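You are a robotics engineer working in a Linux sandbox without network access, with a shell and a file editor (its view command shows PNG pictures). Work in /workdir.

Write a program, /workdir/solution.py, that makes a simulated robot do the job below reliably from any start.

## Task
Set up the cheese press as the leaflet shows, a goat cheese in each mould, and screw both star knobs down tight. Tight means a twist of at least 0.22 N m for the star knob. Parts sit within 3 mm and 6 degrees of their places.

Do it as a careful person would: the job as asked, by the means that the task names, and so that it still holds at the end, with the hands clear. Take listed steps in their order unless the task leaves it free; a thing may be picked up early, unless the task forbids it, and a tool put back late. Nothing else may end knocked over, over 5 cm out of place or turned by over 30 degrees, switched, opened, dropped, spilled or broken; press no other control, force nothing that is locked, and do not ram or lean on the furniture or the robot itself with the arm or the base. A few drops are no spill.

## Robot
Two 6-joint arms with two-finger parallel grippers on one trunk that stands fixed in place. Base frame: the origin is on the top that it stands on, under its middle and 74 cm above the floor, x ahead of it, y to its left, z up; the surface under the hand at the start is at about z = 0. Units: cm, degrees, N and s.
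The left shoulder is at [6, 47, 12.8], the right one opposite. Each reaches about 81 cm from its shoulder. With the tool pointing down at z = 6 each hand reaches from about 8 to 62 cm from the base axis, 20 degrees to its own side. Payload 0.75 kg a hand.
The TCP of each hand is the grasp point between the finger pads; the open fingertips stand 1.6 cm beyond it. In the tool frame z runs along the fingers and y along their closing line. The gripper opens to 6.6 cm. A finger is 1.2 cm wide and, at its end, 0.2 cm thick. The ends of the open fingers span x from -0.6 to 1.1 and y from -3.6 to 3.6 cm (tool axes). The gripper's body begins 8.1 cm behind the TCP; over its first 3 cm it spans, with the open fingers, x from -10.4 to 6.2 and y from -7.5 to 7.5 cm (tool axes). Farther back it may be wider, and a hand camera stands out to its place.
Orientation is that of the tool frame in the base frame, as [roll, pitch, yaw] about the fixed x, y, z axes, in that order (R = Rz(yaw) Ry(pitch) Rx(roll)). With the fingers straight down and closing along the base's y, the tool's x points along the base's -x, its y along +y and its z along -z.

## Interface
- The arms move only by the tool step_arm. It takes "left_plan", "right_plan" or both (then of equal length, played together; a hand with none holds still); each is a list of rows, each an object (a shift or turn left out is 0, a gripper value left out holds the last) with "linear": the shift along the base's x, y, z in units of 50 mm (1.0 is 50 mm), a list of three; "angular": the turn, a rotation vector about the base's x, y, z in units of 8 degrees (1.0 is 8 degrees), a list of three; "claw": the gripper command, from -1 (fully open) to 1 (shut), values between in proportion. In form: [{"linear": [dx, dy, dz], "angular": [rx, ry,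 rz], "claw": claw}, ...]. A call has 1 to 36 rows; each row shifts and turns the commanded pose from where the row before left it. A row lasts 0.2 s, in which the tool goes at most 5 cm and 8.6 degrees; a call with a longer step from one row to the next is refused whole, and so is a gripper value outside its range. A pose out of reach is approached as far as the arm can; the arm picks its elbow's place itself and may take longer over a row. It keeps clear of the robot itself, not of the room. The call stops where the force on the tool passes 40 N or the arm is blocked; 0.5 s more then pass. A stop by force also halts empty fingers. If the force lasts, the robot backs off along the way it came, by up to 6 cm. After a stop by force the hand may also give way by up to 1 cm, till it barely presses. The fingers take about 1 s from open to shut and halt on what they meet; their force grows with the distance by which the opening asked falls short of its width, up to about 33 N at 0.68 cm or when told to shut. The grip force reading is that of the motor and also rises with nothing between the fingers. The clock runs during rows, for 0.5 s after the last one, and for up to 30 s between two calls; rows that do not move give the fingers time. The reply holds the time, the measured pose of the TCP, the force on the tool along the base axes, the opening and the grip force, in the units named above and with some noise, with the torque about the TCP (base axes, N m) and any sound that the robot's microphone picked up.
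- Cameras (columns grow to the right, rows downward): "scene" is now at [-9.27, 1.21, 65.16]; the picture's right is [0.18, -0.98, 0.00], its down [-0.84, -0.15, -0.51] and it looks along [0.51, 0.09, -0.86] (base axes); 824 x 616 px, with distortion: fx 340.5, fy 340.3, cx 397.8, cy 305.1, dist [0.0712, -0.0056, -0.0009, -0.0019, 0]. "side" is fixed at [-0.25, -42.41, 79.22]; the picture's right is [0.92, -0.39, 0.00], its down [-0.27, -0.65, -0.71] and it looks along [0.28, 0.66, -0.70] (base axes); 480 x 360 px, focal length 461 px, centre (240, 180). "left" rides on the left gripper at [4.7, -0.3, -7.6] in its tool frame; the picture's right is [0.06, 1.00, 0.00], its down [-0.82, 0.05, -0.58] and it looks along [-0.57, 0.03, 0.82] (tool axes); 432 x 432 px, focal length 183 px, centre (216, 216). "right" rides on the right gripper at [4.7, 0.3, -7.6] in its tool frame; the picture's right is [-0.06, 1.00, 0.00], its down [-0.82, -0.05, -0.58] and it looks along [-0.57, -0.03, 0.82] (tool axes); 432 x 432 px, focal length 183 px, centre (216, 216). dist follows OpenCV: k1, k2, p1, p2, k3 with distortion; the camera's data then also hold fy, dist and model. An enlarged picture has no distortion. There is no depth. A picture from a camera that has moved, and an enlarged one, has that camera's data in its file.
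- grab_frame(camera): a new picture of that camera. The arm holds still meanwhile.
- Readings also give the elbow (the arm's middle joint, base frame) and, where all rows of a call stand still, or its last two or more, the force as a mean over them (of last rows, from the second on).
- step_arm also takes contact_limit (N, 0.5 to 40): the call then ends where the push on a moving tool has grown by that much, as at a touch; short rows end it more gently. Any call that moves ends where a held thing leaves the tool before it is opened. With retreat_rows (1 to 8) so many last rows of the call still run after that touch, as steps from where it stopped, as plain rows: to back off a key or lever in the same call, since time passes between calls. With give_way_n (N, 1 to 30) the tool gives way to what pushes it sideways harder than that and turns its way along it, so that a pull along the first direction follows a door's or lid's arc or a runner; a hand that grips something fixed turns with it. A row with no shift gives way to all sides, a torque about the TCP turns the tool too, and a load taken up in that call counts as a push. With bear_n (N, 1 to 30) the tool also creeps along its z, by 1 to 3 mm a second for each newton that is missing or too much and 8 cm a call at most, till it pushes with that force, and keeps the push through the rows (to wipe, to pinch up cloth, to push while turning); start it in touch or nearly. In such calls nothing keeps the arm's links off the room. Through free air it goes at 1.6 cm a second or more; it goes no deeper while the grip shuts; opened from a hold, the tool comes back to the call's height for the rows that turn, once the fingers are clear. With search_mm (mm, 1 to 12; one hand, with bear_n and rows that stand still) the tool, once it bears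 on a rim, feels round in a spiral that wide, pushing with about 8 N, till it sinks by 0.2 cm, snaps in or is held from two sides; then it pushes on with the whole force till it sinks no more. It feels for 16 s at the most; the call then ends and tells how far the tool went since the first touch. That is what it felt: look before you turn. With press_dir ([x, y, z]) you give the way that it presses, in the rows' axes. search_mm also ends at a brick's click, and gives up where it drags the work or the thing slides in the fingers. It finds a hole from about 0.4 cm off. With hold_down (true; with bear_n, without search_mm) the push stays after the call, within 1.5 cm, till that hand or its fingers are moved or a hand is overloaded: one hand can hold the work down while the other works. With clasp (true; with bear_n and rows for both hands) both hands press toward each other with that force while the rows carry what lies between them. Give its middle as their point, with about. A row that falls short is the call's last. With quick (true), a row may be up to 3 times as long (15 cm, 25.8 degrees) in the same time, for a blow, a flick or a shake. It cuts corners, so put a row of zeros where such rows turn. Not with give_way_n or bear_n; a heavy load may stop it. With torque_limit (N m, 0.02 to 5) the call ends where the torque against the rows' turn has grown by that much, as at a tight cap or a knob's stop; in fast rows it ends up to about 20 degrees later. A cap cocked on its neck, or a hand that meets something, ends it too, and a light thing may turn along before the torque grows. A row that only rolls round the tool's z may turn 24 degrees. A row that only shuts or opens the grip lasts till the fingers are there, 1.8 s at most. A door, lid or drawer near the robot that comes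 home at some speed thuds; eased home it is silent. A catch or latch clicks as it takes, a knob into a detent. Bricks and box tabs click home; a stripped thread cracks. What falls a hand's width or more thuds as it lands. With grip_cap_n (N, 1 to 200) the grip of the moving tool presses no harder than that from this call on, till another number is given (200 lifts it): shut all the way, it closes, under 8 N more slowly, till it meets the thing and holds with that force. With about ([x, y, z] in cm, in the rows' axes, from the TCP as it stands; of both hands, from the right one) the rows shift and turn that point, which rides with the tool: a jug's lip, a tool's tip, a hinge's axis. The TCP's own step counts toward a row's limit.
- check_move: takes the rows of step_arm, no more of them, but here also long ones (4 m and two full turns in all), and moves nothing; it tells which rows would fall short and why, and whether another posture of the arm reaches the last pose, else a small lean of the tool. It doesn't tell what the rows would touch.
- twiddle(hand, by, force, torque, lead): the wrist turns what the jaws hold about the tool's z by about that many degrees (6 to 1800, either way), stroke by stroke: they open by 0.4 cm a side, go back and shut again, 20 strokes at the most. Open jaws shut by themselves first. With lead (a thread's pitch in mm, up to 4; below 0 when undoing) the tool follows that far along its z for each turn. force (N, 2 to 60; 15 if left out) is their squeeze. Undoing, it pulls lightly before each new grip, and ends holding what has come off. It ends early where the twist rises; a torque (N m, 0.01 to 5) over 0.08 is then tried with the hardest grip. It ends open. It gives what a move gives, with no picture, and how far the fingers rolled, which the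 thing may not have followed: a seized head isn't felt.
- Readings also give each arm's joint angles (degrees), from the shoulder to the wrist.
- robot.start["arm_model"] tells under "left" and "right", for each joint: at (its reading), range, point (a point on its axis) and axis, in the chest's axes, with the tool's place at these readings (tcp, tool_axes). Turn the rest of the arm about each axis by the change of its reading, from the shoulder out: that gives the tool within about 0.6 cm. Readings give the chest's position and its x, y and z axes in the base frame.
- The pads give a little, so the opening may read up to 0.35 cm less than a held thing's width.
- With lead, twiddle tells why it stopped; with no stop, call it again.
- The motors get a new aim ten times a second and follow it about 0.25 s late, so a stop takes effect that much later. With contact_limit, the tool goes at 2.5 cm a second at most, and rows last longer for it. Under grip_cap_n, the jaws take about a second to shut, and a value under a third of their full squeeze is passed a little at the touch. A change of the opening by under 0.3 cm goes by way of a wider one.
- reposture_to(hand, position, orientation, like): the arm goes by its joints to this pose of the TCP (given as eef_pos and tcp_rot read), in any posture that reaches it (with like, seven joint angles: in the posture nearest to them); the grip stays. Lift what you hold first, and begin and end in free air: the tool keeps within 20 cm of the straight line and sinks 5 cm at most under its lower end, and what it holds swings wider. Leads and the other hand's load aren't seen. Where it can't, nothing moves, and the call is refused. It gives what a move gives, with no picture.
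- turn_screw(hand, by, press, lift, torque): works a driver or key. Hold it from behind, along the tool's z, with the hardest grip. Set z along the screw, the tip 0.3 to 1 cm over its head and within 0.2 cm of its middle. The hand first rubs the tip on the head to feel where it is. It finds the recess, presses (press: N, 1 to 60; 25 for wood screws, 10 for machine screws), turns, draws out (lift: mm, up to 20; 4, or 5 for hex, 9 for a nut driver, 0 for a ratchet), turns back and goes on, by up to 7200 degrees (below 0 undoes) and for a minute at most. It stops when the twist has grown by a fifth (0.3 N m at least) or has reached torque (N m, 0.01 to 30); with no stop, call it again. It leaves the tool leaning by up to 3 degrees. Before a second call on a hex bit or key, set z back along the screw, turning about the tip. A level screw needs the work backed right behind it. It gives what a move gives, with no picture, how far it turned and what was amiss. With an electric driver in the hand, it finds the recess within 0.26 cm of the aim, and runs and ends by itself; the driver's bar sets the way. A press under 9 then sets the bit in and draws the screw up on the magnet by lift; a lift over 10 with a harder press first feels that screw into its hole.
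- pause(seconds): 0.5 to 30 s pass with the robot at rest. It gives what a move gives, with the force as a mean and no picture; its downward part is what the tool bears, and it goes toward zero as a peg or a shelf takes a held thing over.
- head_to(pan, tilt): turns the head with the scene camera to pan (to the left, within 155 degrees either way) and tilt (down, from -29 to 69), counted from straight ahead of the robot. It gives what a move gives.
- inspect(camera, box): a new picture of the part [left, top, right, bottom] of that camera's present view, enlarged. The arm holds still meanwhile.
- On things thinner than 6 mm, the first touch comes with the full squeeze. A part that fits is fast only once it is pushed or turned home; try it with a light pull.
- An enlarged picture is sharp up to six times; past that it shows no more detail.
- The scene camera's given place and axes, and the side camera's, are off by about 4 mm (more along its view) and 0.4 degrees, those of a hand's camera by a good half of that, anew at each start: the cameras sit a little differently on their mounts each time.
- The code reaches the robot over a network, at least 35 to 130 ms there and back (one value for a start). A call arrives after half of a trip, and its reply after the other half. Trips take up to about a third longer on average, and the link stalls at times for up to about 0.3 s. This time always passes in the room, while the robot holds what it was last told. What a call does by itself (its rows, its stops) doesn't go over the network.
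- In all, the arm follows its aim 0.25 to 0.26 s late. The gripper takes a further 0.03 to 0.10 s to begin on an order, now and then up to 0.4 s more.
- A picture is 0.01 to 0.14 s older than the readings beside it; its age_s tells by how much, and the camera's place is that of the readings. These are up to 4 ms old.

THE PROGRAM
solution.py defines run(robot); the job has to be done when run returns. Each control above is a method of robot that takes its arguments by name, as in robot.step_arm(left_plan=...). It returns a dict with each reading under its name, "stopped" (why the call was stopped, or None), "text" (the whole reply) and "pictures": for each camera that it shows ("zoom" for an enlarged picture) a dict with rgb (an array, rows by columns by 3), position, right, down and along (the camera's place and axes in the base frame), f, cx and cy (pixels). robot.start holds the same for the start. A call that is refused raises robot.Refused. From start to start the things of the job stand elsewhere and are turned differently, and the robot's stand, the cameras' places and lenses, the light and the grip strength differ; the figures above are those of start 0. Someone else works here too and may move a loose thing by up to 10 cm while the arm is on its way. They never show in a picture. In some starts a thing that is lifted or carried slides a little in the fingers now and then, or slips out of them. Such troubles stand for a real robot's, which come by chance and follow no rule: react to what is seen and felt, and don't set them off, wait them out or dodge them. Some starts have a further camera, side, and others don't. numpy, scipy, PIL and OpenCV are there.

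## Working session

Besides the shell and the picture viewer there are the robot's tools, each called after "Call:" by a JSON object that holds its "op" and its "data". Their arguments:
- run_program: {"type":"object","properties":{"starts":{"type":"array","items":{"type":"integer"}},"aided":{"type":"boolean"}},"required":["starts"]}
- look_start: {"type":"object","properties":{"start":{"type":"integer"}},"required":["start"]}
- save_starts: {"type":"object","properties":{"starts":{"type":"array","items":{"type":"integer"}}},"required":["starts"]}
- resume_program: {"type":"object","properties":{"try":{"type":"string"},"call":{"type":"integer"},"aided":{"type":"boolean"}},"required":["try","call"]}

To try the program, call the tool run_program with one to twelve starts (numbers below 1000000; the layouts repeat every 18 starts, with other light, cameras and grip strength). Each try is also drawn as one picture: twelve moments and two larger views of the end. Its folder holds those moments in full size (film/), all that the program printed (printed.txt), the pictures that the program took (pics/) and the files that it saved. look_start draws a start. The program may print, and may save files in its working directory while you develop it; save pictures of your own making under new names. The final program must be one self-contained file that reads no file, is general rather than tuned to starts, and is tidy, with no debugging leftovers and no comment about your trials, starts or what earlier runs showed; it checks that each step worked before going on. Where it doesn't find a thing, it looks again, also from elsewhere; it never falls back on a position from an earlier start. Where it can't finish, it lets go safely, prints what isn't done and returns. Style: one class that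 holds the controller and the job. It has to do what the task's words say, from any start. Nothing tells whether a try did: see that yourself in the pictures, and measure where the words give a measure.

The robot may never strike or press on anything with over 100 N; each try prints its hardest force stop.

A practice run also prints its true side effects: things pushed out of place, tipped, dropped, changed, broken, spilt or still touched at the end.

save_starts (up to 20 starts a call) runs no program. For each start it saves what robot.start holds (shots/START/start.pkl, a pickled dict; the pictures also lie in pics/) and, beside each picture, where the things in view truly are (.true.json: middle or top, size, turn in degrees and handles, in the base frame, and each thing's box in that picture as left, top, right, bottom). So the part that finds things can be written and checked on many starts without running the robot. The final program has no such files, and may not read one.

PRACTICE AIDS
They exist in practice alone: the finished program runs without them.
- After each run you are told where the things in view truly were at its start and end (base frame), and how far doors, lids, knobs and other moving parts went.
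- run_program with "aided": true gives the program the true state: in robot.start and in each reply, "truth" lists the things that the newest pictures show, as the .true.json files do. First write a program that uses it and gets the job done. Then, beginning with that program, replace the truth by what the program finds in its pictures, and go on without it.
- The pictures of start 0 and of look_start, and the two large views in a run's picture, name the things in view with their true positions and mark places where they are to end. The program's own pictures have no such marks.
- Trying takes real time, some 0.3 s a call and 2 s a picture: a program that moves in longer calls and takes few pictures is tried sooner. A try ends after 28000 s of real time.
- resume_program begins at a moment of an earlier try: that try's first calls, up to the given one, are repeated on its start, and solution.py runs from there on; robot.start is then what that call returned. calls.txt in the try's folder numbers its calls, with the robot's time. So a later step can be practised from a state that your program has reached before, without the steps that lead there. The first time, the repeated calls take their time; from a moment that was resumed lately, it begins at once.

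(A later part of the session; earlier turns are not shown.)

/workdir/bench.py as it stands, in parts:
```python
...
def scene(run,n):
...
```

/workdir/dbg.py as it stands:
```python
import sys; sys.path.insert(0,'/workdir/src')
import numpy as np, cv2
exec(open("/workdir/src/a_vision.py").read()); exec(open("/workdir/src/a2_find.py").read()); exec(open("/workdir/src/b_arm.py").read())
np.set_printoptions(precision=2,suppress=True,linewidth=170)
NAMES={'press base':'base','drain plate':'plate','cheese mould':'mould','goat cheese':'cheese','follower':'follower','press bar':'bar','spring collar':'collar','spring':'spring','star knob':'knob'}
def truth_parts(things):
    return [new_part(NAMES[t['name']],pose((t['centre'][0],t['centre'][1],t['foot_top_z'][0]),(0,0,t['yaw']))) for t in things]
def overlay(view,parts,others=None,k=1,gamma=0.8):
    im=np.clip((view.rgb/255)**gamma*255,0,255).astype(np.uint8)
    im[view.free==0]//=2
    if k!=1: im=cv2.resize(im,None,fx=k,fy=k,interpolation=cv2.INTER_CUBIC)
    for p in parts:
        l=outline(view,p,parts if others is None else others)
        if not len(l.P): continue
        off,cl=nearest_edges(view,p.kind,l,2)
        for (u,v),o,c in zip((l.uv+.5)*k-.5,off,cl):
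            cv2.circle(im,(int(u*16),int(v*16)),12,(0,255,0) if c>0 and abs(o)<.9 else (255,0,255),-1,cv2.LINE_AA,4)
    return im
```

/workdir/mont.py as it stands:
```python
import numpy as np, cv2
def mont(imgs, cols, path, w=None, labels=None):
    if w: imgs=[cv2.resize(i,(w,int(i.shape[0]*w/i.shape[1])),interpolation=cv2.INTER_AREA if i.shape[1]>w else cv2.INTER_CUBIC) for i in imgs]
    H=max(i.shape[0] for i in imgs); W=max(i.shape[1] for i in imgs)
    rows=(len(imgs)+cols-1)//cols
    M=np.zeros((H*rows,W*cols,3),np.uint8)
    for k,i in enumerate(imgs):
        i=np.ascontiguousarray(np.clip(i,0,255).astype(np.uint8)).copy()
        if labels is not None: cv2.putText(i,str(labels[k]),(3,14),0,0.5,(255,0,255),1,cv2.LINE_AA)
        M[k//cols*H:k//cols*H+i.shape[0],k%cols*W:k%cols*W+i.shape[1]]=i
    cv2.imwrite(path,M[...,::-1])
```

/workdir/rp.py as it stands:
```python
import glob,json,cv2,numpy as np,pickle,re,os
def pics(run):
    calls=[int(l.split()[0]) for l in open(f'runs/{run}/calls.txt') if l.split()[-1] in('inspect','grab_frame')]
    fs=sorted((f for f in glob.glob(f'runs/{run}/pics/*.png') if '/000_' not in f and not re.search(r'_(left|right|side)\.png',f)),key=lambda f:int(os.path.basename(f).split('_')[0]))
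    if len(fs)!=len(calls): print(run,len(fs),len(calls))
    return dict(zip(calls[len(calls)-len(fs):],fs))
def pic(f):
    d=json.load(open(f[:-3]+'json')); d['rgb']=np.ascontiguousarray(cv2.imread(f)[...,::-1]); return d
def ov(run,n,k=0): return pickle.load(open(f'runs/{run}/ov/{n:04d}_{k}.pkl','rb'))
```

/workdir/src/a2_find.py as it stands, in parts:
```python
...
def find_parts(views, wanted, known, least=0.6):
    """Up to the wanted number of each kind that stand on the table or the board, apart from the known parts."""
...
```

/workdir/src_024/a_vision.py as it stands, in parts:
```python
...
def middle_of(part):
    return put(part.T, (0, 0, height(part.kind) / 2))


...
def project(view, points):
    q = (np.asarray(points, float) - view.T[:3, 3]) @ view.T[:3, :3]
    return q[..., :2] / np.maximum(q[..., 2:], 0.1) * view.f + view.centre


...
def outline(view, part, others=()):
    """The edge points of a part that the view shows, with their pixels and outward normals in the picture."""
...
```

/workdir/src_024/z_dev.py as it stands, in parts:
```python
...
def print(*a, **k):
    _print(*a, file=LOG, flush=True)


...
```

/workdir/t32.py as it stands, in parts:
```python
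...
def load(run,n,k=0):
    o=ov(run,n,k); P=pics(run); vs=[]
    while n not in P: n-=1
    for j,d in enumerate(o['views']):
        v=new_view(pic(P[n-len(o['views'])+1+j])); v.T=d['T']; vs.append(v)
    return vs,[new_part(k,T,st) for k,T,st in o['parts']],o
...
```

```bash
cd /workdir && cat t39.py ovs.py | head -90; sed -n 1,240p src/a_vision.py
```

```text
from t32 import *
import re
def hv(run,n,k,name):
    vs,ps,o=load(run,n,k); a=[a for a in o['arms'] if a['name']==name][0]
    for v in vs:
        T=v.T; v.T=a['mount']; mask_hand(v,a['opening']); v.T=T
    return vs,ps,a
if __name__=='__main__':
  rows=[]
  for s in (18,19,21,23,26,28):
    run=f'018_start{s}'; L=open(f'runs/{run}/log.txt').read().split('\n'); turns={}
    for i,l in enumerate(L):
        if 'MISHAP a knob' in l: break
        m=re.search(r'roll (\w+) by (-?\d+)',l)
        if m and (int(m.group(2))>0)==(m.group(1)=='right') and abs(int(m.group(2)))>200: turns[m.group(1)]=turns.get(m.group(1),0)+abs(int(m.group(2)))/360
        if ' look ' in l and '*kno' in l and 'roll' in L[i-1]:
            n=int(l.split()[0]); name=l.split()[3]
            vs,ps,a=hv(run,n,0,name); knob=ps[-1]; marks=ps[:-1]; base=[p for p in ps if p.kind=='base'][0]
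            rod=min(put(base.T,[(k*13.5,0,0) for k in(-1,1)]),key=lambda r:norm((r-knob.T[:3,3])[:2]))
            cols=[p for p in marks if p.kind in('collar','spring') and norm((p.T[:3,3]-rod)[:2])<1]
            for p in cols: p.T=pose((*rod[:2],p.T[2,3]))
            T0=vs[0].T
            fit(vs,[(p,on_table(p.kind,.03 if p.kind!='base' else 0)) for p in marks],ps,spread(.3,.3),(4,3,2,2))
            fit(vs,[(knob,spread(.5,(0,0,3)))],ps,reaches=(5,4,3,2))
            d=(rod-vs[0].T[:3,3])[:2]; d/=norm(d); off=(knob.T[:3,3]-rod)[:2]
            rows.append((name=='left',turns.get(name,0),off@d,off@(-d[1],d[0]),knob.T[2,3]-(18.6-.125*turns.get(name,0)),vs[0].T[2,3]-T0[2,3],knob.score,vs[0].T[2,3]-knob.T[2,3],norm((rod-vs[0].T[:3,3])[:2])))
            print(s,n,np.array(rows[-1]))
  R=np.array(rows)
  for k in(0,1): print(np.median(R[R[:,0]==k],0),R[R[:,0]==k].std(0))
import sys,cv2
from mont import mont
ims=[];lab=[]
for a in sys.argv[3:]:
    s,n,*k=a.split(':'); im=cv2.imread(f'runs/{sys.argv[1]}_start{s}/ov/{int(n):04d}_{k[0] if k else 0}.jpg')[...,::-1]
    w=432 if im.shape[0]==432 else 824
    for j in range(0,im.shape[1],w):
        if len(k)<2 or int(k[1])==j//w: ims.append(im[:,j:j+w]); lab.append(a)
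c=int(sys.argv[2]); mont(ims,c,'pics/a.png',labels=lab,w=1728//c)
"""Sets up the cheese press: plate, moulds, cheeses, followers, bar, collars, springs, collars and knobs.

The parts are found by fitting their outlines to the pictures. The same fits tell where each hand truly is
and how a part lies in the fingers. Lengths are in cm, angles in degrees; a pose is a 4 x 4 matrix.
"""
import itertools
from types import SimpleNamespace as Record

import cv2
import numpy as np
from scipy.linalg import block_diag
from scipy.spatial.transform import Rotation

# ---------------------------------------------------------------- poses


def pose(place=(0, 0, 0), turn=(0, 0, 0)):
    """The pose with this origin and rotation vector."""
    T = np.eye(4)
    T[:3, :3] = cv2.Rodrigues(np.radians(np.array(turn, float)))[0]
    T[:3, 3] = place
    return T


def inv(T):
    return np.linalg.inv(T)


def put(T, points):
    return np.asarray(points, float) @ T[:3, :3].T + T[:3, 3]


def shifted(T, step):
    return pose(step) @ T


def moved(T, step, about=None):
    """T after a shift step[:3] and a turn step[3:] about its own origin or a given point."""
    about = T[:3, 3] if about is None else about
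    return pose(about + step[:3], step[3:]) @ pose(-about) @ T


def gap(A, B):
    """The shift and turn that take A to B."""
    return np.r_[B[:3, 3] - A[:3, 3], Rotation.from_matrix(B[:3, :3] @ A[:3, :3].T).as_rotvec(degrees=True)]


def norm(v):
    return float(np.linalg.norm(v))


def yaw_of(T):
    return float(np.degrees(np.arctan2(T[1, 0], T[0, 0])))


def tilt_of(T):
    return float(np.degrees(np.arccos(np.clip(T[2, 2], -1, 1))))


def upright(T, place):
    """The pose at this place that stands upright and faces the way that T does."""
    return pose(place, (0, 0, yaw_of(T)))


def wrap(angle, period=360):
    return (angle + period / 2) % period - period / 2


# ---------------------------------------------------------------- the shapes of the parts


def prism(rim, z0, z1, bevel, **more):
    """An upright solid with this outline. Its edges are drawn a little inside where they are rounded."""
    along = np.roll(rim, -1, 0) - np.roll(rim, 1, 0)
    along /= np.linalg.norm(along, axis=1, keepdims=True)
    fields = dict(bore=0, sign=1, lines=True, feet=True, creases=True, solid=True, weight=1.0)
    return Record(rim=rim, out=along[:, ::-1] * [1, -1], z0=z0, z1=z1, inset=0.29 * bevel, **{**fields, **more})


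def disc(r, z0, z1, x=0.0, bevel=0.0, lobe=0.0, **more):
    a = np.linspace(0, 2 * np.pi, 72 if lobe else int(np.clip(24 * r, 24, 56)), endpoint=False)
    radius = r + lobe * np.cos(6 * a)
    rim = np.c_[x + radius * np.cos(a), radius * np.sin(a)]
    return prism(rim, z0, z1, bevel, **{'x': x, 'r': r, 'half': None, 'lines': not lobe, **more})


def block(hx, hy, z0, z1, x=0.0, bevel=0.0, **more):
    u = np.linspace(-1, 1, max(5, int(2.2 * hx)) + 2)[1:-1] * hx
    v = np.linspace(-1, 1, max(5, int(3.0 * hy)) + 2)[1:-1] * hy
    sides = [np.c_[u, 0 * u - hy], np.c_[0 * v + hx, v], np.c_[-u, 0 * u + hy], np.c_[0 * v - hx, -v]]
    solid = prism(np.vstack(sides) + [x, 0], z0, z1, bevel, x=x, r=None, half=(hx, hy), lines=False, **more)
    solid.out = np.vstack([np.tile(n, (len(s), 1)) for s, n in zip(sides, [(0, -1), (1, 0), (0, 1), (-1, 0)])])
    return solid


def ring(r, z, x=0.0, **more):
    """The rim of a hole or a face: an edge without a solid."""
    return disc(r, z, z, x, solid=False, lines=False, feet=False, **{'sign': 0, **more})


def flat(corners, z):
    """A chain of edges at the height z, drawn with its solid on the left."""
    sides = [np.linspace(a, b, int(3 * norm(np.subtract(b, a))) + 9)[1:-1] for a, b in zip(corners, corners[1:])]
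    chain = prism(np.vstack(sides), z, z, 0, x=0, r=None, solid=False, lines=False, feet=False)
    chain.out = np.vstack([np.tile((s[1] - s[0])[::-1] * [1, -1] / norm(s[1] - s[0]), (len(s), 1)) for s in sides])
    return chain


BASE_TOP, ROD_X, ROD_TOP, POCKET_X, OPEN = 2.35, 13.5, 18.6, 6.6, 6.6
STAIRS = [*range(13), 14, 16, 19, 23, 28]
SHAPES = {
    'base': [block(16, 5.5, 0, BASE_TOP, bevel=0.28, creases=False)]
    + [disc(0.385, 3.0, 16.2, s * ROD_X, sign=0, feet=False, creases=False, weight=0.3) for s in (-1, 1)]
    + [disc(0.385, 16.2, ROD_TOP - 0.1, s * ROD_X, sign=0, feet=False, creases=False) for s in (-1, 1)],
    'plate': [block(11, 3.1, 0, 1.08)] + [ring(2.66, 1.08, k * POCKET_X) for k in (-1, 0, 1)]
    + [block(0.25, 1.4, 1.0, 3.0, s * 10.75, bevel=0.1, feet=False, weight=0.0) for s in (-1, 1)],
    'mould': [disc(2.6, 0, 5.6, bore=2.4, sign=0, bevel=0.05, creases=False), ring(2.37, 5.6, sign=1)],
    'cheese': [disc(2.15, 0, 3.8, bevel=0.2, sign=0)],
    'follower': [disc(2.25, 0, 0.75, bevel=0.15, creases=False), disc(0.85, 0.75, 4, bevel=0.1, feet=False, sign=0, weight=0.4)],
    'bar': [block(15.5, 1.7, 0, 1.56)] + [ring(0.46, 1.56, s * ROD_X, weight=1.6) for s in (-1, 1)],
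    'collar': [disc(1.39, 0, 0.75, bevel=0.05, creases=False), ring(0.45, 0.75)],
    'spring': [disc(0.88, 0, 3.5, bevel=0.15, creases=False), ring(0.58, 3.4)],
    'knob': [disc(1.75, 1.35, 2.22, lobe=0.19, bevel=0.1, creases=False), disc(0.8, 0, 1.3, weight=0.0)],
    'board': [block(12.5, 4.28, 0, 1.12, bevel=0.3, creases=False)],
    'turret': [disc(11, 0, 2.5, weight=0.0), disc(6.5, 2.5, 16, weight=0.0)],
    'trunk': [disc(5, 0, 4, weight=0.0), disc(2.5, 4, 13, weight=0.0)],
    'leaflet': [block(10, 22, 0, z1, 9.7 + 0.5 * z0, weight=0.0) for z0, z1 in zip(STAIRS, STAIRS[1:])],
    'sheet': [flat([(12, 21), (0, 21), (0, -21), (12, -21)], 0)],
    'fingers': [flat([(1.25, 0.35), (0.85, 1.55), (-0.2, 1.55), (-0.9, -3.1)], s * OPEN / 2) for s in (-1, 1)],
}
# The mix of log red, green and blue in which a part stands out, and the contrast that makes a clear edge.
TINTS = {
    'base': ((1, -0.6, -0.4), 0.10), 'bar': ((1, -0.6, -0.4), 0.10), 'plate': ((-1, 0.8, 0.2), 0.25),
    'mould': ((-0.3, -0.4, -0.3), 0.12), 'cheese': ((1, 0.3, -1), 0.2), 'follower': ((0.4, 0.6, -1), 0.3),
    'collar': ((-0.4, -0.4, -0.2), 0.2), 'knob': ((-0.4, -0.4, -0.2), 0.2), 'spring': ((1, -1, 0), 0.3),
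    'board': ((-1, 0, 1), 0.3), 'sheet': ((-0.3, 0.3, 0.7), 0.1), 'fingers': ((-0.4, -0.4, -0.2), 0.3),
}
LONG, ON_ROD, REVERSIBLE = ('plate', 'bar'), ('collar', 'spring', 'knob'), ('cheese', 'bar', 'collar', 'spring')
SYMMETRY = {'base': 180, 'plate': 180, 'bar': 180, 'board': 180, 'knob': 60}


def new_part(kind, T, state='loose'):
    """A part is loose where it stands on the table or the board, and stray where it lies in any other way."""
    return Record(kind=kind, T=T, state=state, score=0.0, shown=0.0, checked=False)


def height(kind):
    return max(s.z1 for s in SHAPES[kind])


def middle_of(part):
    return put(part.T, (0, 0, height(part.kind) / 2))


def overturned(part):
    """The pose of a part with its foot and top exchanged."""
    return part.T @ pose((0, 0, height(part.kind)), (180, 0, 0))


def rims(solid):
    return np.vstack([np.c_[solid.rim, np.full(len(solid.rim), z)] for z in (solid.z0, solid.z1)])


def edges_of(part, eye):
    """Points on the edges that face the eye: place, tangent, outward direction, sign and weight of each."""
    eye = put(inv(part.T), eye)
    rows = []

    def add(points, tangent, out, sign, weight, keep):
        n = len(points)
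        rows.append(np.c_[points, np.broadcast_to(tangent, (n, 3)), np.broadcast_to(out, (n, 3)),
                          np.broadcast_to(sign, n), np.broadcast_to(weight, n)][keep])

    for s in SHAPES[part.kind]:
        if not s.weight:
            continue
        n = len(s.rim)
        facing = ((eye[:2] - s.rim) * s.out).sum(1) > 0
        tangent = np.c_[-s.out[:, 1], s.out[:, 0], np.zeros(n)]
        for z, up in ((s.z1, 1), (s.z0, -1))[:1 + s.feet]:
            face = (eye[2] - z) * up > 0
            points = np.c_[s.rim - s.inset * s.out, np.full(n, z - up * s.inset)]
            if not s.solid:
                add(points, tangent, np.c_[s.out, np.zeros(n)], s.sign, s.weight, np.full(n, face or not s.r))
                continue
            out = np.c_[s.out, np.full(n, up)]
            add(points, tangent, out, s.sign, s.weight, facing != face)
            add(points, tangent, out, 0, 0.4 * s.weight, facing & face & s.creases)
        way = eye[:2] - (s.x, 0)
        if s.lines and norm(way) > 1.05 * s.r:
            z = np.linspace(s.z0, s.z1, int(np.clip(5 * (s.z1 - s.z0), 3, 14)) + 2)[1:-1]
            for side in (-1, 1):
                a = np.arctan2(way[1], way[0]) + side * np.arccos(s.r / norm(way))
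                out = np.array([np.cos(a), np.sin(a), 0])
                add(np.outer(z, (0, 0, 1)) + s.r * out + (s.x, 0, 0), (0, 0, 1), out, s.sign, s.weight, z == z)
    E = np.vstack(rows)
    R = part.T[:3, :3]
    return np.c_[put(part.T, E[:, :3]), E[:, 3:6] @ R.T, E[:, 6:9] @ R.T, E[:, 9:]]


def hides(part, points, eye, margin):
    """Which of the points the part, grown by the margin, hides from the eye."""
    back = inv(part.T)
    P = put(back, points)
    D = put(back, eye) - P
    D[np.abs(D) < 1e-6] = 1e-6
    hidden = np.zeros(len(P), bool)
    for s in SHAPES[part.kind]:
        if not s.solid:
            continue
        Q = P - (s.x, 0, 0)
        slack = margin - s.inset
        spans = [(2, s.z0 - min(slack, 0), s.z1 + min(slack, 0))]
        if s.half:
            spans += [(k, -s.half[k] - slack, s.half[k] + slack) for k in (0, 1)]
        t0, t1 = np.zeros(len(P)), np.ones(len(P))
        for k, low, high in spans:
            a, b = (low - Q[:, k]) / D[:, k], (high - Q[:, k]) / D[:, k]
            t0, t1 = np.maximum(t0, np.minimum(a, b)), np.minimum(t1, np.maximum(a, b))
        hit = t0 < t1
        if s.r:
            def off(t):
                return np.hypot(Q[:, 0] + t * D[:, 0], Q[:, 1] + t * D[:, 1])
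            nearest = -(Q[:, :2] * D[:, :2]).sum(1) / (D[:, :2] ** 2).sum(1)
            hit &= (off(np.clip(nearest, t0, t1)) < s.r + slack) & (np.maximum(off(t0), off(t1)) > s.bore - slack)
        hidden |= hit
    return hidden


# ---------------------------------------------------------------- pictures


def new_view(picture):
    """A picture with its camera; the pose's axes are the picture's right, its down and the line of sight."""
    u, _, vt = np.linalg.svd(np.array([picture['right'], picture['down'], picture['along']], float).T)
    T = pose(picture['position'])
    T[:3, :3] = u @ vt
    rgb = cv2.GaussianBlur(np.asarray(picture['rgb'], np.float32), (0, 0), 0.8)
    return Record(T=T, f=picture['f'], centre=np.array([picture['cx'], picture['cy']]) - 0.5, rgb=rgb,
                  log=np.log(rgb + 12), free=np.ones(rgb.shape[:2], np.uint8))
```

```bash
cd /workdir && sed -n 240,440p src/a_vision.py; for r in 024_start81:44 020_start28:63 018_start21:10 024_start75:10; do echo "== $r"; grep -E "^ +${r#*:} " runs/${r%:*}/log.txt | cut -c1-400; done
```

```text
                  log=np.log(rgb + 12), free=np.ones(rgb.shape[:2], np.uint8))


def project(view, points):
    q = (np.asarray(points, float) - view.T[:3, 3]) @ view.T[:3, :3]
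    return q[..., :2] / np.maximum(q[..., 2:], 0.1) * view.f + view.centre


def on_level(view, pixels, z):
    """Where the lines of sight of these pixels meet the height z."""
    pixels = np.asarray(pixels, float)
    rays = np.concatenate([(pixels - view.centre) / view.f, np.ones(pixels.shape[:-1] + (1,))], -1) @ view.T[:3, :3].T
    return view.T[:3, 3] + rays * ((z - view.T[2, 3]) / np.minimum(rays[..., 2:], -1e-3))


def sample(image, pixels):
    """The image's values at a two-dimensional array of places."""
    pixels = np.clip(pixels, -9, 9999).astype(np.float32)
    return cv2.remap(image, pixels[..., 0], pixels[..., 1], cv2.INTER_LINEAR, borderMode=cv2.BORDER_REPLICATE)


def in_view(view, pixels, border=3):
    h, w = view.free.shape
    u, v = np.rint(np.clip(pixels, -9, 9999)).astype(int).T
    inside = (u >= border) & (u < w - border) & (v >= border) & (v < h - border)
    return (inside & (view.free[np.clip(v, 0, h - 1), np.clip(u, 0, w - 1)] > 0)).T


def outline(view, part, others=()):
    """The edge points of a part that the view shows, with their pixels and outward normals in the picture."""
    eye = view.T[:3, 3]
    E = edges_of(part, eye)
    E = E[in_view(view, project(view, E[:, :3])) & ((E[:, :3] - eye) @ view.T[:3, 2] > 1)]
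    for other in others:
        if len(E):
            E = E[~hides(other, E[:, :3], eye, -0.04 if other is part else 0.12)]
    P = E[:, :3]
    uv = project(view, P)
    along = project(view, P + 0.01 * E[:, 3:6]) - uv
    n = along[:, ::-1] * [1, -1] / (np.linalg.norm(along, axis=1, keepdims=True) + 1e-9)
    n *= np.where(((project(view, P + 0.01 * E[:, 6:9]) - uv) * n).sum(1) < 0, -1, 1)[:, None]
    return Record(P=P, uv=uv, n=n, sign=E[:, 9], weight=E[:, 10])


def contrast(view, kind, line, at, width):
    """How clear an edge there is at each of the places tried for each point of the outline: up to 1."""
    mix, clear = TINTS[kind]
    step = sample(view.log, at - width * line.n[:, None]) - sample(view.log, at + width * line.n[:, None])
    signed = np.clip(step @ np.float32(mix) / clear, -0.5, 1)
    step = np.abs(step)
    any_way = np.minimum(np.maximum(np.maximum(step[..., 0], step[..., 1]), step[..., 2]) / 0.16, 1) * 1.3 - 0.3
    return np.where(line.sign[:, None] > 0, signed, any_way) * in_view(view, at, 0)


def search(views, parts, others, reach, about, budget=500, leads=1):
    """The common motion of the parts, within reach in each of six ways, that lays them best on the views' edges.

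    It goes from coarse to fine, follows so many leads, and gives the motion as a pose and the outlines' match there.
    """
    lines = [(view, p.kind, outline(view, p, others)) for view in views for p in parts]
    stride = 1 + sum(len(line.P) for *_, line in lines) // 300
    lines = [(view, kind, Record(**{k: v[::stride] for k, v in vars(line).items()}))
             for view, kind, line in lines if len(line.P) > 3]
    length = max(sum(line.weight.sum() for *_, line in lines), 12)
    ways = np.flatnonzero(reach)

    def refine(motion, reach, leads):
        nudged = [moved(motion, 0.01 * np.eye(6)[k], about) for k in ways]
        flows = []
        for view, _, line in lines:
            line.uv = project(view, put(motion, line.P))
            flows.append(np.stack([project(view, put(T, line.P)) - line.uv for T in nudged], 1) * 100)
        pace = np.sqrt(np.median((np.vstack(flows) ** 2).sum(2), 0)) + 1e-6
        width = 1.3
        while np.prod(2 * np.ceil(reach * pace / width) + 1) > budget:
            width *= 1.15
        axes = [np.linspace(-r, r, 2 * int(np.ceil(r * p / width)) + 1) for r, p in zip(reach, pace)]
        steps = np.stack(np.meshgrid(*axes), -1).reshape(-1, len(ways))
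        total = sum(line.weight @ contrast(view, kind, line, line.uv[:, None] + steps @ flow, max(1.5, 0.8 * width))
                    for (view, kind, line), flow in zip(lines, flows)) / length
        doubts, results = 0.02 * ((steps / reach) ** 2).sum(1), []
        for _ in range(leads if width > 1.6 else 1):
            k = (total - doubts).argmax()
            result = moved(motion, steps[k] @ np.eye(6)[ways], about), float(total[k])
            if width > 1.6:
                result = refine(result[0], np.minimum(0.7 * reach, 1.4 * width / pace), 1)
            results.append((result[1] - doubts[k], result))
            doubts[(np.abs(steps - steps[k]) * pace < 1.6 * width).all(1)] = 9
        return max(results, key=lambda pair: pair[0])[1]
    return refine(np.eye(4), np.array(reach, float)[ways], leads) if lines else (np.eye(4), 0.0)


def nearest_edges(view, kind, line, reach):
    """For each point of the outline, how far along its normal the picture's edge lies, and how clear it is."""
    s = np.arange(-reach - 1.5, reach + 1.6, 0.5)
    at = line.uv[:, None] + s[:, None] * line.n[:, None]
    side = (line.n[:, ::-1] * [1, -1])[:, None]
    profile = (sample(view.rgb, at - side) + sample(view.rgb, at) + sample(view.rgb, at + side)) / 3
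    slope = np.linalg.norm(profile[:, 3:-1] - profile[:, 1:-3], axis=2)
    log = np.log(profile + 12)
    step = log[:, :-6] - log[:, 6:]
    mix, clear = TINTS[kind]
    clarity = np.where(line.sign[:, None] > 0, step @ np.float32(mix) / clear, np.abs(step).max(2) / 0.12)
    a, b, c = slope[:, :-2], slope[:, 1:-1], slope[:, 2:]
    merit = (b >= a) & (b >= c) & (clarity > 0.3)
    merit = merit * np.sqrt(b * np.clip(clarity, 0, 1.5)) * np.exp(-0.7 * (s[3:-3] / reach) ** 2)
    pick = np.arange(len(merit)), merit.argmax(1)
    a, b, c = a[pick], b[pick], c[pick]
    offset = s[3:-3][pick[1]] + np.clip(0.25 * (a - c) / np.minimum(a - 2 * b + c, -1e-3), -0.5, 0.5)
    return offset, np.clip(clarity[pick], 0, 1) * (merit[pick] > 0)


def spread(shift, turn):
    """The covariance of a pose with these standard deviations, each given for all three axes or for each one."""
    return np.diag(np.r_[np.broadcast_to(shift, 3), np.broadcast_to(turn, 3)].astype(float) ** 2)


FIXED = spread(0, 0)


def on_table(kind, shift):
    """The covariance of a part that stands on a level surface."""
    return spread((shift, shift, 0), (0, 0, (kind in SYMMETRY) * shift * (30 if kind == 'knob' else 5)))


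def fit(views, parts, others=(), camera=FIXED, reaches=(4, 2.5, 2), off=()):
    """Moves parts, and the views' common camera, till the outlines lie on the pictures' edges.

    parts holds pairs of a part and its covariance; off tells how far the camera, and then each part, already is from
    where it was expected. Each part gets a score: the share of its outline that was found. The new covariance of
    the camera and of each part is returned.
    """
    doubt = block_diag(camera, *(doubt for _, doubt in parts))
    free = np.diag(doubt) > 0
    prior = inv(doubt[np.ix_(free, free)])
    total = np.r_[off, np.zeros(len(free) - len(off))]
    for reach in reaches:
        A, residuals, sigmas, weights, owners, shown = [], [], [], [], [], []
        for view, (k, (part, _)) in itertools.product(views, enumerate(parts)):
            eye, R = view.T[:3, 3], view.T[:3, :3]
            line = outline(view, part, others)
            part.score = part.shown = 0.0
            if not len(line.P):
                continue
            offset, clarity = nearest_edges(view, part.kind, line, reach)
            q = (line.P - eye) @ R
            scale = view.f / q[:, 2]
            g = np.c_[line.n, -(line.n * q[:, :2]).sum(1) / q[:, 2]] * scale[:, None] @ R.T
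            rows = np.zeros((len(g), len(free)))
            rows[:, :6] = -np.c_[g, np.radians(np.cross(line.P - eye, g))]
            rows[:, 6 * k + 6:6 * k + 12] = np.c_[g, np.radians(np.cross(line.P - part.T[:3, 3], g))]
            A.append(rows[:, free])
            residuals.append(offset)
            sigmas.append(np.hypot(0.35, 0.012 * scale))
            weights.append(line.weight * clarity)
            shown.append(line.weight)
            owners.append(np.full(len(g), k))
        if not A:
            break
        A, (r, sigma, weight, owner, shown) = np.vstack(A), map(np.concatenate, (residuals, sigmas, weights, owners, shown))
        step = np.zeros(len(free))
        for softness in np.linspace(reach / 2, 0, 6) if free.any() else ():
            w = weight / (1 + ((r - A @ step[free]) / (1.3 * sigma + softness)) ** 2) ** 2 / (2 * sigma) ** 2
            doubt[np.ix_(free, free)] = left = inv((A.T * w) @ A + prior)
            step[free] = left @ (A.T @ (w * r) - prior @ total[free])
        total += step
        for view in views:
            view.T = moved(view.T, step[:6])
        found = np.minimum(2 * weight, shown) * (np.abs(r - A @ step[free]) < 0.3 + 1.5 * sigma)
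        for k, (part, _) in enumerate(parts):
            part.T = moved(part.T, step[6 * k + 6:6 * k + 12])
            part.shown = float(shown[owner == k].sum())
            part.score = float(found[owner == k].sum() / max(part.shown, 12))
    return [doubt[k:k + 6, k:k + 6] for k in range(0, len(doubt), 6)]


def share_found(parts):
    """The share of these parts' outlines that their last fit found."""
    return sum(p.score * p.shown for p in parts) / max(sum(p.shown for p in parts), 12)


def settle_on(views, part, others, reach, turn=0.0):
    """Slides and turns a standing part to where the views show it; gives the match of its outline."""
    turn = 30 if part.kind == 'knob' else turn * (part.kind in SYMMETRY)
    motion, match = search(views, [part], others, (reach, reach, 0, 0, 0, turn), part.T[:3, 3], 1500 if turn else 500)
    part.T = motion @ part.T
    return match


def fit_freely(views, part, others, reach):
    """Moves and tilts a part that may lie in any way to where the views show it."""
    turns = np.array((4, 4, 3)) if part.kind in LONG else 12 * (np.abs(part.T[:3, 2]) < 0.8)
    for ways in ((reach, reach, reach, 0, 0, 3 * (part.kind in LONG)), (0.3, 0.3, 0, *turns)):
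        part.T = search(views, [part], others, ways, middle_of(part), 1500, 2)[0] @ part.T
    if part.kind == 'knob':
        spins = [new_part('knob', part.T @ pose(turn=(0, 0, a))) for a in range(0, 60, 10)]
        fit(views, [(spin, FIXED) for spin in spins], [p for p in others if p is not part], reaches=(2,))
        part.T = max(spins, key=lambda spin: spin.score).T
    fit(views, [(part, spread(0.3, turns.max() / 3))], others, reaches=(5, 4, 3, 2))
== 024_start81:44
  44   61    press [ 0.02 -0.    0.    0.    0.   -0.01] [ 0.04  0.    0.    0.    0.01 -0.  ] 0.95 0.72
  44   61    gone knob [32.06 17.81  0.  ] 0.49
  44   61    stray plate 0.99 [30.93  6.98  2.57] [ 0.   -0.11  0.99]
  44   61    stray knob 0.73 [14.48  6.56  2.01] [ 0.95 -0.05  0.3 ]
  44   61 survey {} bas(21.0,5.3):0.72 bar(47.3,-0.2):0.92 boa(27.7,36.2):0.80 mou(9.1,15.7):0.94 mou(36.3,25.6):0.81 mou(27.4,26.0):0.82 che(27.7,36.2):0.97 che(35.7,36.3):0.98 che(19.7,36.0):0.96 fol(29.3,47.8):0.93 fol(20.3,49.9):0.93 fol(46.6,41.7):0.83 spr(38.8,14.0):0.96 spr(37.8,18.3):0.91 kno(46.1,24.0):0.80 col(40.4,-1.6):0.97 col(41.0,3.7):0.90 col(40.4,9.3):0.87 col(37.7,-16.9):0.92 pla
== 020_start28:63
  63   80    press [-0.   -0.    0.    0.    0.   -0.01] [ 0.02 -0.01 -0.    0.02  0.02 -0.02] 0.98 0.78
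  63   80    gone mould [35.25 26.1   0.  ] 0.18
  63   80    stray knob 0.76 [33.62 15.71  1.4 ] [0.33 0.43 0.84]
  63   80 survey {} bas(19.9,5.4):0.78 pla(34.0,1.1):0.99 bar(47.4,4.0):0.99 boa(29.2,37.3):0.66 mou(26.8,26.4):0.81 mou(16.0,26.2):0.83 che(37.2,37.2):0.98 che(29.2,37.3):0.96 che(21.2,37.5):0.98 fol(28.0,46.1):0.92 fol(37.6,49.7):0.91 fol(10.2,35.8):0.91 spr(41.4,20.2):0.89 spr(43.0,15.4):1.00 kno(35.2,16.7):0.83 col(42.4,-1.5):0.97 col(34.8,-19.3):0.92 col(29.6,-15.3):0.89 col(42.2,4.3):0.83 mo
== 018_start21:10
  10    7    press [-0.    0.01  0.    0.    0.   -0.03] [ 0.01 -0.03 -0.01  0.04  0.   -0.01] 0.98 0.86
  10    7    gone knob [46.33 23.47  0.  ] 0.38
  10    7    stray knob 0.79 [46.92 23.93  1.46] [-0.37 -0.67  0.64]
  10    7 survey {} bas(17.8,4.7):0.86 pla(33.8,0.5):0.96 bar(47.0,2.0):0.96 boa(28.9,36.1):0.75 mou(18.7,26.2):0.95 mou(26.7,27.1):0.89 mou(36.7,26.2):0.78 che(29.0,36.1):0.98 che(37.0,36.1):0.99 che(21.0,36.1):0.96 fol(20.4,45.4):0.95 fol(30.4,47.3):0.90 fol(39.9,49.1):0.86 spr(41.5,19.9):0.86 spr(40.7,15.5):0.88 kno(34.2,18.8):0.87 col(41.3,-2.5):0.94 col(37.5,-15.0):0.95 col(41.7,3.4):0.92 col
== 024_start75:10
  10   12    press [ 0.01  0.01  0.    0.    0.   -0.09] [ 0.01 -0.03  0.    0.04  0.02 -0.  ] 0.99 0.8
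  10   12    gone knob [46.5  23.97  0.  ] 0.41
  10   12    stray knob 0.81 [47.02 24.03  1.39] [-0.43 -0.57  0.71]
  10   12 survey {} bas(17.9,4.9):0.80 pla(33.9,0.6):0.99 bar(47.2,2.1):0.99 boa(28.9,36.3):0.77 mou(18.6,26.3):0.95 mou(26.6,27.3):0.86 mou(36.7,26.4):0.79 che(36.9,36.3):0.97 che(28.9,36.3):0.98 che(20.9,36.3):0.99 fol(30.4,47.5):0.83 fol(39.9,49.3):0.89 fol(20.3,45.5):0.92 spr(40.7,15.7):0.93 spr(41.5,20.1):0.91 kno(34.4,19.0):0.85 col(41.5,-2.3):0.89 col(37.7,-14.9):0.94 col(41.9,11.0):0.86 co
```

```bash
cd /workdir && cat t32.py | head -30; cat > t41.py <<'E'
from bench import *
import json
ims=[];lab=[]
for run,n in (('024_start81',44),('020_start28',63),('018_start21',10),('024_start75',10),('022_start63',43),('022_start66',42),('022_start61',41)):
    vs,ps=scene(run,n)
    ks=[p for p in ps if p.kind=='knob']
    print(run,[ (p.T[:2,3].round(1)) for p in ks])
    known=[p for p in ps if p.kind!='knob']
    f=find_parts(vs,{'knob':2},known,0.3)
    for p in f:
        print('   found',p.T[:3,3],round(p.score,2),round(p.shown))
        v=max(vs,key=lambda v:len(outline(v,p).P)); u,w=project(v,middle_of(p)).astype(int)+100
        for im in (overlay(v,[p],ps+[p]),overlay(v,[],[])):
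            im=np.pad(im,((100,100),(100,100),(0,0)))
            ims.append(im[w-50:w+50,u-50:u+50]); lab.append('%s %.2f'%(run[-2:],p.score))
mont(ims,8,'pics/a.png',labels=lab,w=216)
E
OMP_NUM_THREADS=1 python3 t41.py
```

```text
from dbg import *
from rp import *
from mont import mont
import sys,time
WANTED = dict(base=1, plate=1, bar=1, board=1, mould=3, cheese=3, follower=3, spring=2, knob=2, collar=4)
def load(run,n,k=0):
    o=ov(run,n,k); P=pics(run); vs=[]
    while n not in P: n-=1
    for j,d in enumerate(o['views']):
        v=new_view(pic(P[n-len(o['views'])+1+j])); v.T=d['T']; vs.append(v)
    return vs,[new_part(k,T,st) for k,T,st in o['parts']],o
def surveys(run): return [int(l.split()[0]) for l in open(f'runs/{run}/log.txt') if ' survey ' in l]
def hide_sheet(vs,sh):
    for v in vs: cover(v,[put(sh.T,[(x,y,0) for x in (0,30) for y in (-21,21)])])
if __name__=='__main__':
    ims=[]
    for s in (0,1,2,3,4,5,6,7,9,10,11,12):
        run=f'015_start{s}'; n=surveys(run)[0]; P=pics(run)
        vs=[new_view(pic(P[n-1+j])) for j in range(2)]
        t=time.time(); sh=find_leaflet(vs); t1=time.time()-t
        ims.append(overlay(vs[0],[sh])[:250]); hide_sheet(vs,sh)
        ps=find_parts(vs,WANTED,[],0.45)
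        old=[new_part(k,T) for k,T,_ in ov(run,n)['parts']]
        print(s,sh.T[:3,3],round(tilt_of(sh.T),1),round(yaw_of(sh.T),1),round(sh.score,2),'%.1f %.1f'%(t1,time.time()-t),len(ps),len(old),[(p.kind,p.T[:2,3]) for p in ps if min(norm(p.T[:3,3]-o.T[:3,3])+9*(o.kind!=p.kind) for o in old)>1],'min %.2f'%min(p.score for p in ps))
    mont(ims,3,'pics/a.png',w=550)
024_start81 [array([46.1, 24. ])]
   found [46.13 24.02  0.  ] 0.77 108
020_start28 [array([35.2, 16.7])]
   found [35.24 16.7   0.  ] 0.83 114
018_start21 [array([34.2, 18.8])]
   found [34.33 18.84  0.  ] 0.86 114
   found [46.41 23.65  0.  ] 0.34 89
024_start75 [array([34.4, 19. ])]
   found [34.37 19.02  0.  ] 0.85 114
   found [46.46 23.87  0.  ] 0.39 93
022_start63 [array([31.9, 18.2])]
   found [31.88 18.21  0.  ] 0.87 114
   found [40.69 13.62  0.  ] 0.42 94
022_start66 [array([45.2, 23.8])]
   found [45.18 23.84  0.  ] 0.88 114
022_start61 [array([45.8, 23.4])]
   found [45.77 23.43  0.  ] 0.8 108
   found [31.62 18.95  0.  ] 0.32 112
```

View /workdir/pics/a.png

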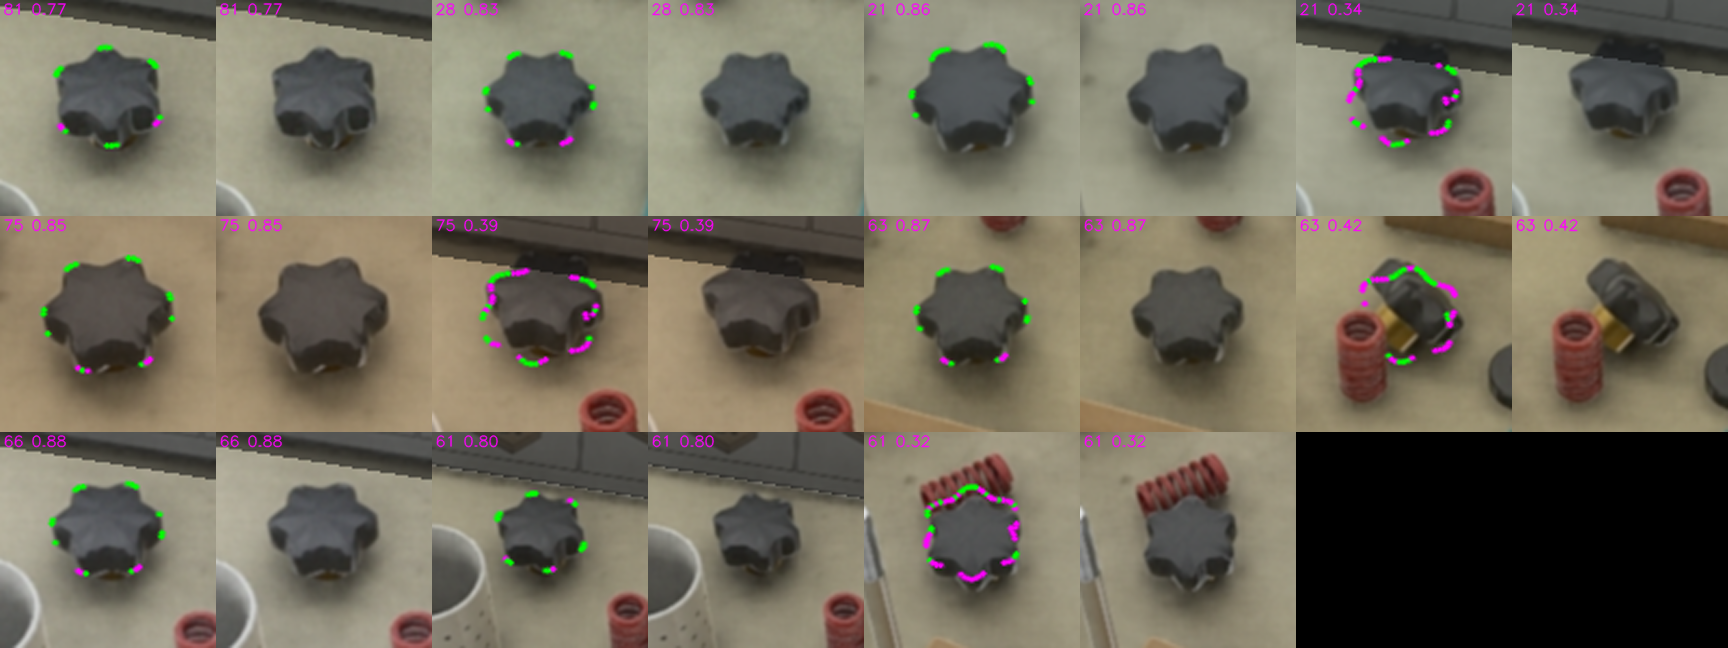

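```bash
cd /workdir && python3 - <<'E'
import cv2,numpy as np
a=cv2.imread('runs/024_start81/ov/0044_1.jpg'); b=cv2.imread('runs/020_start28/ov/0063_1.jpg')
cv2.imwrite('pics/a.png',np.vstack([a,b]))
print(a.shape)
E
```

```text
(613, 1648, 3)
```

View /workdir/pics/a.png

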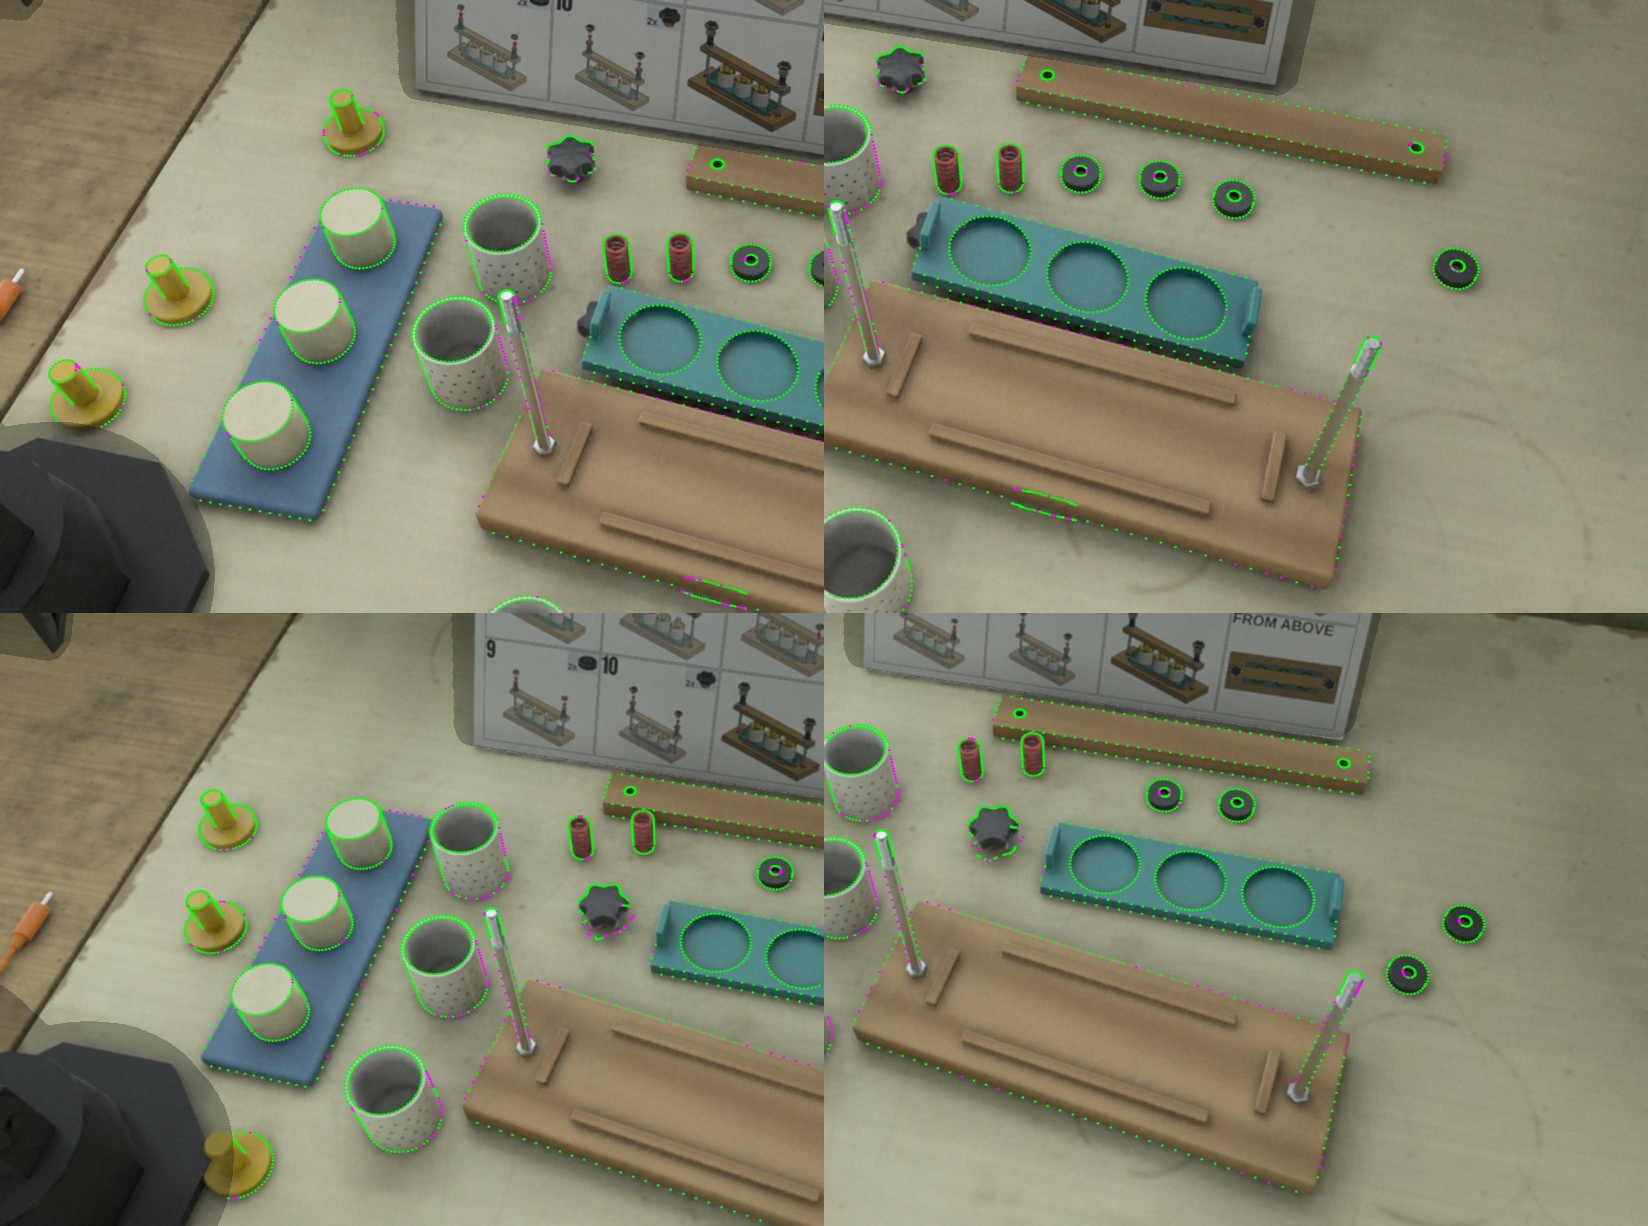

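```bash
cd /workdir && grep -E "survey|MISHAP|stray knob|plan knob|END" runs/020_start28/log.txt | cut -c1-520 | head -20; ls runs | grep -E "start(10|28|46|64|82)$"; python3 - <<'E'
import json,glob
for s in (10,100):
    for f in glob.glob(f'/workdir/shots/{s}/pics/*scene.true.json'):
        d=json.load(open(f)); print(s,[ (t.get('name'),t.get('middle') or t.get('top')) for t in (d if isinstance(d,list) else d.get('things',[]))])
E
```

```text
  10   10 survey {} bas(19.9,5.4):0.77 pla(34.0,1.1):1.00 bar(47.5,4.0):1.00 boa(29.2,37.3):0.71 mou(35.2,26.1):0.82 mou(26.8,26.4):0.88 mou(16.0,26.2):0.84 che(37.2,37.2):0.99 che(29.2,37.3):0.96 che(21.2,37.5):0.98 fol(28.0,46.1):0.90 fol(37.6,49.7):0.90 fol(10.2,35.8):0.97 spr(41.4,20.2):0.88 spr(43.0,15.4):1.00 kno(45.4,28.9):0.88 kno(35.3,16.7):0.83 col(42.4,-1.5):0.97 col(34.9,-19.3):0.92 col(29.7,-15.3):0.94 col(42.2,4.3):0.85
  11   16 plan knob loose left cost 5.0 [45.36 28.86] yaw -15 [ 0.34  0.   -0.94] [  6. -14.]
  57   64 MISHAP the knob is not where it was expected
  63   80    stray knob 0.76 [33.62 15.71  1.4 ] [0.33 0.43 0.84]
  63   80 survey {} bas(19.9,5.4):0.78 pla(34.0,1.1):0.99 bar(47.4,4.0):0.99 boa(29.2,37.3):0.66 mou(26.8,26.4):0.81 mou(16.0,26.2):0.83 che(37.2,37.2):0.98 che(29.2,37.3):0.96 che(21.2,37.5):0.98 fol(28.0,46.1):0.92 fol(37.6,49.7):0.91 fol(10.2,35.8):0.91 spr(41.4,20.2):0.89 spr(43.0,15.4):1.00 kno(35.2,16.7):0.83 col(42.4,-1.5):0.97 col(34.8,-19.3):0.92 col(29.6,-15.3):0.89 col(42.2,4.3):0.83 mou(37.5,28.1):0.72 kno?(33.3,15.2):0.69
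  67   93    stray knob 0.84 [35.12 16.63  1.11] [0.28 0.12 0.95]
  72  100 plan knob stray left cost 13.3 [34.92 16.41] yaw -23 [ 0.34  0.   -0.94] [  6. -14.]
  92  122 MISHAP there is no room to set the knob down
  97  130    stray knob 0.76 [15.1  19.02  2.01] [ 0.95 -0.11  0.29]
  97  130 survey {} bas(19.9,5.4):0.79 pla(34.0,1.1):0.99 bar(47.4,4.0):0.98 boa(29.2,37.3):0.68 mou(26.8,26.4):0.80 mou(16.0,26.2):0.81 che(37.2,37.2):0.97 che(29.2,37.3):0.98 che(21.2,37.5):0.98 fol(28.0,46.1):0.96 fol(37.6,49.7):0.84 fol(10.2,35.8):0.83 spr(41.4,20.2):0.91 spr(43.0,15.4):0.99 col(42.3,-1.5):0.97 col(34.8,-19.2):0.95 col(29.6,-15.3):0.92 col(42.2,4.3):0.84 mou(37.5,28.1):0.76 kno(29.8,49.0):1.00 kno?(14.0,19.1):0.86
  98  136 MISHAP no knob can be brought to its place
 101  139 survey {} bas(19.9,5.4):0.78 pla(34.0,1.1):0.99 bar(47.4,4.0):0.98 boa(29.2,37.3):0.70 mou(26.8,26.4):0.80 mou(16.0,26.2):0.83 che(37.2,37.2):0.99 che(29.2,37.3):0.95 che(21.2,37.5):0.97 fol(28.0,46.1):0.89 fol(37.6,49.7):0.89 fol(10.2,35.8):0.92 spr(41.4,20.2):0.86 spr(43.0,15.4):0.99 col(42.3,-1.5):0.94 col(34.8,-19.2):0.92 col(29.6,-15.3):0.94 col(42.1,4.3):0.85 mou(37.5,28.1):0.78 kno(29.7,49.0):1.00 kno?(14.0,19.1):0.86
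 102  141 MISHAP no knob can be brought to its place
 105  144 survey {} bas(19.9,5.4):0.79 pla(34.0,1.1):0.99 bar(47.4,4.0):0.99 boa(29.2,37.3):0.68 mou(26.8,26.4):0.81 mou(16.0,26.2):0.87 che(37.2,37.2):0.99 che(29.2,37.3):0.93 che(21.2,37.5):0.97 fol(28.0,46.1):0.91 fol(37.6,49.7):0.92 fol(10.2,35.9):0.87 spr(41.3,20.2):0.86 spr(43.0,15.4):0.98 col(42.3,-1.5):0.98 col(34.8,-19.2):0.92 col(29.6,-15.3):0.94 col(42.1,4.3):0.85 mou(37.4,28.1):0.79 kno(29.7,49.0):1.00 kno?(14.0,19.1):0.86
 106  146 MISHAP no knob can be brought to its place
 109  149 survey {} bas(19.9,5.4):0.83 pla(34.0,1.1):0.99 bar(47.4,4.0):0.97 boa(29.2,37.3):0.59 mou(26.7,26.4):0.80 mou(16.0,26.2):0.86 che(37.2,37.2):0.99 che(29.2,37.3):0.97 che(21.2,37.5):0.97 fol(28.0,46.1):0.90 fol(37.6,49.7):0.94 fol(10.2,35.8):0.95 spr(41.3,20.2):0.88 spr(43.0,15.4):0.99 col(42.3,-1.5):1.00 col(34.8,-19.2):0.94 col(29.6,-15.3):0.84 col(42.1,4.3):0.84 mou(37.4,28.1):0.79 kno(29.6,49.1):1.00 kno?(14.0,19.1):0.86
 110  152 MISHAP no knob can be brought to its place
END 110 151.6
014_start10
015_start10
018_start28
019_start28
020_start28
021_start46
022_start64
024_start82
10 [('press base', None), ('drain plate', None), ('cheese mould', None), ('goat cheese', None), ('follower', None), ('cheese mould', None), ('goat cheese', None), ('follower', None), ('cheese mould', None), ('goat cheese', None), ('follower', None), ('press bar', None), ('spring collar', None), ('spring collar', None), ('spring', None), ('spring collar', None)]
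100 [('press base', None), ('drain plate', None), ('cheese mould', None), ('goat cheese', None), ('follower', None), ('cheese mould', None), ('goat cheese', None), ('follower', None), ('cheese mould', None), ('goat cheese', None), ('follower', None), ('press bar', None), ('spring collar', None), ('spring collar', None), ('spring', None), ('spring collar', None)]
```

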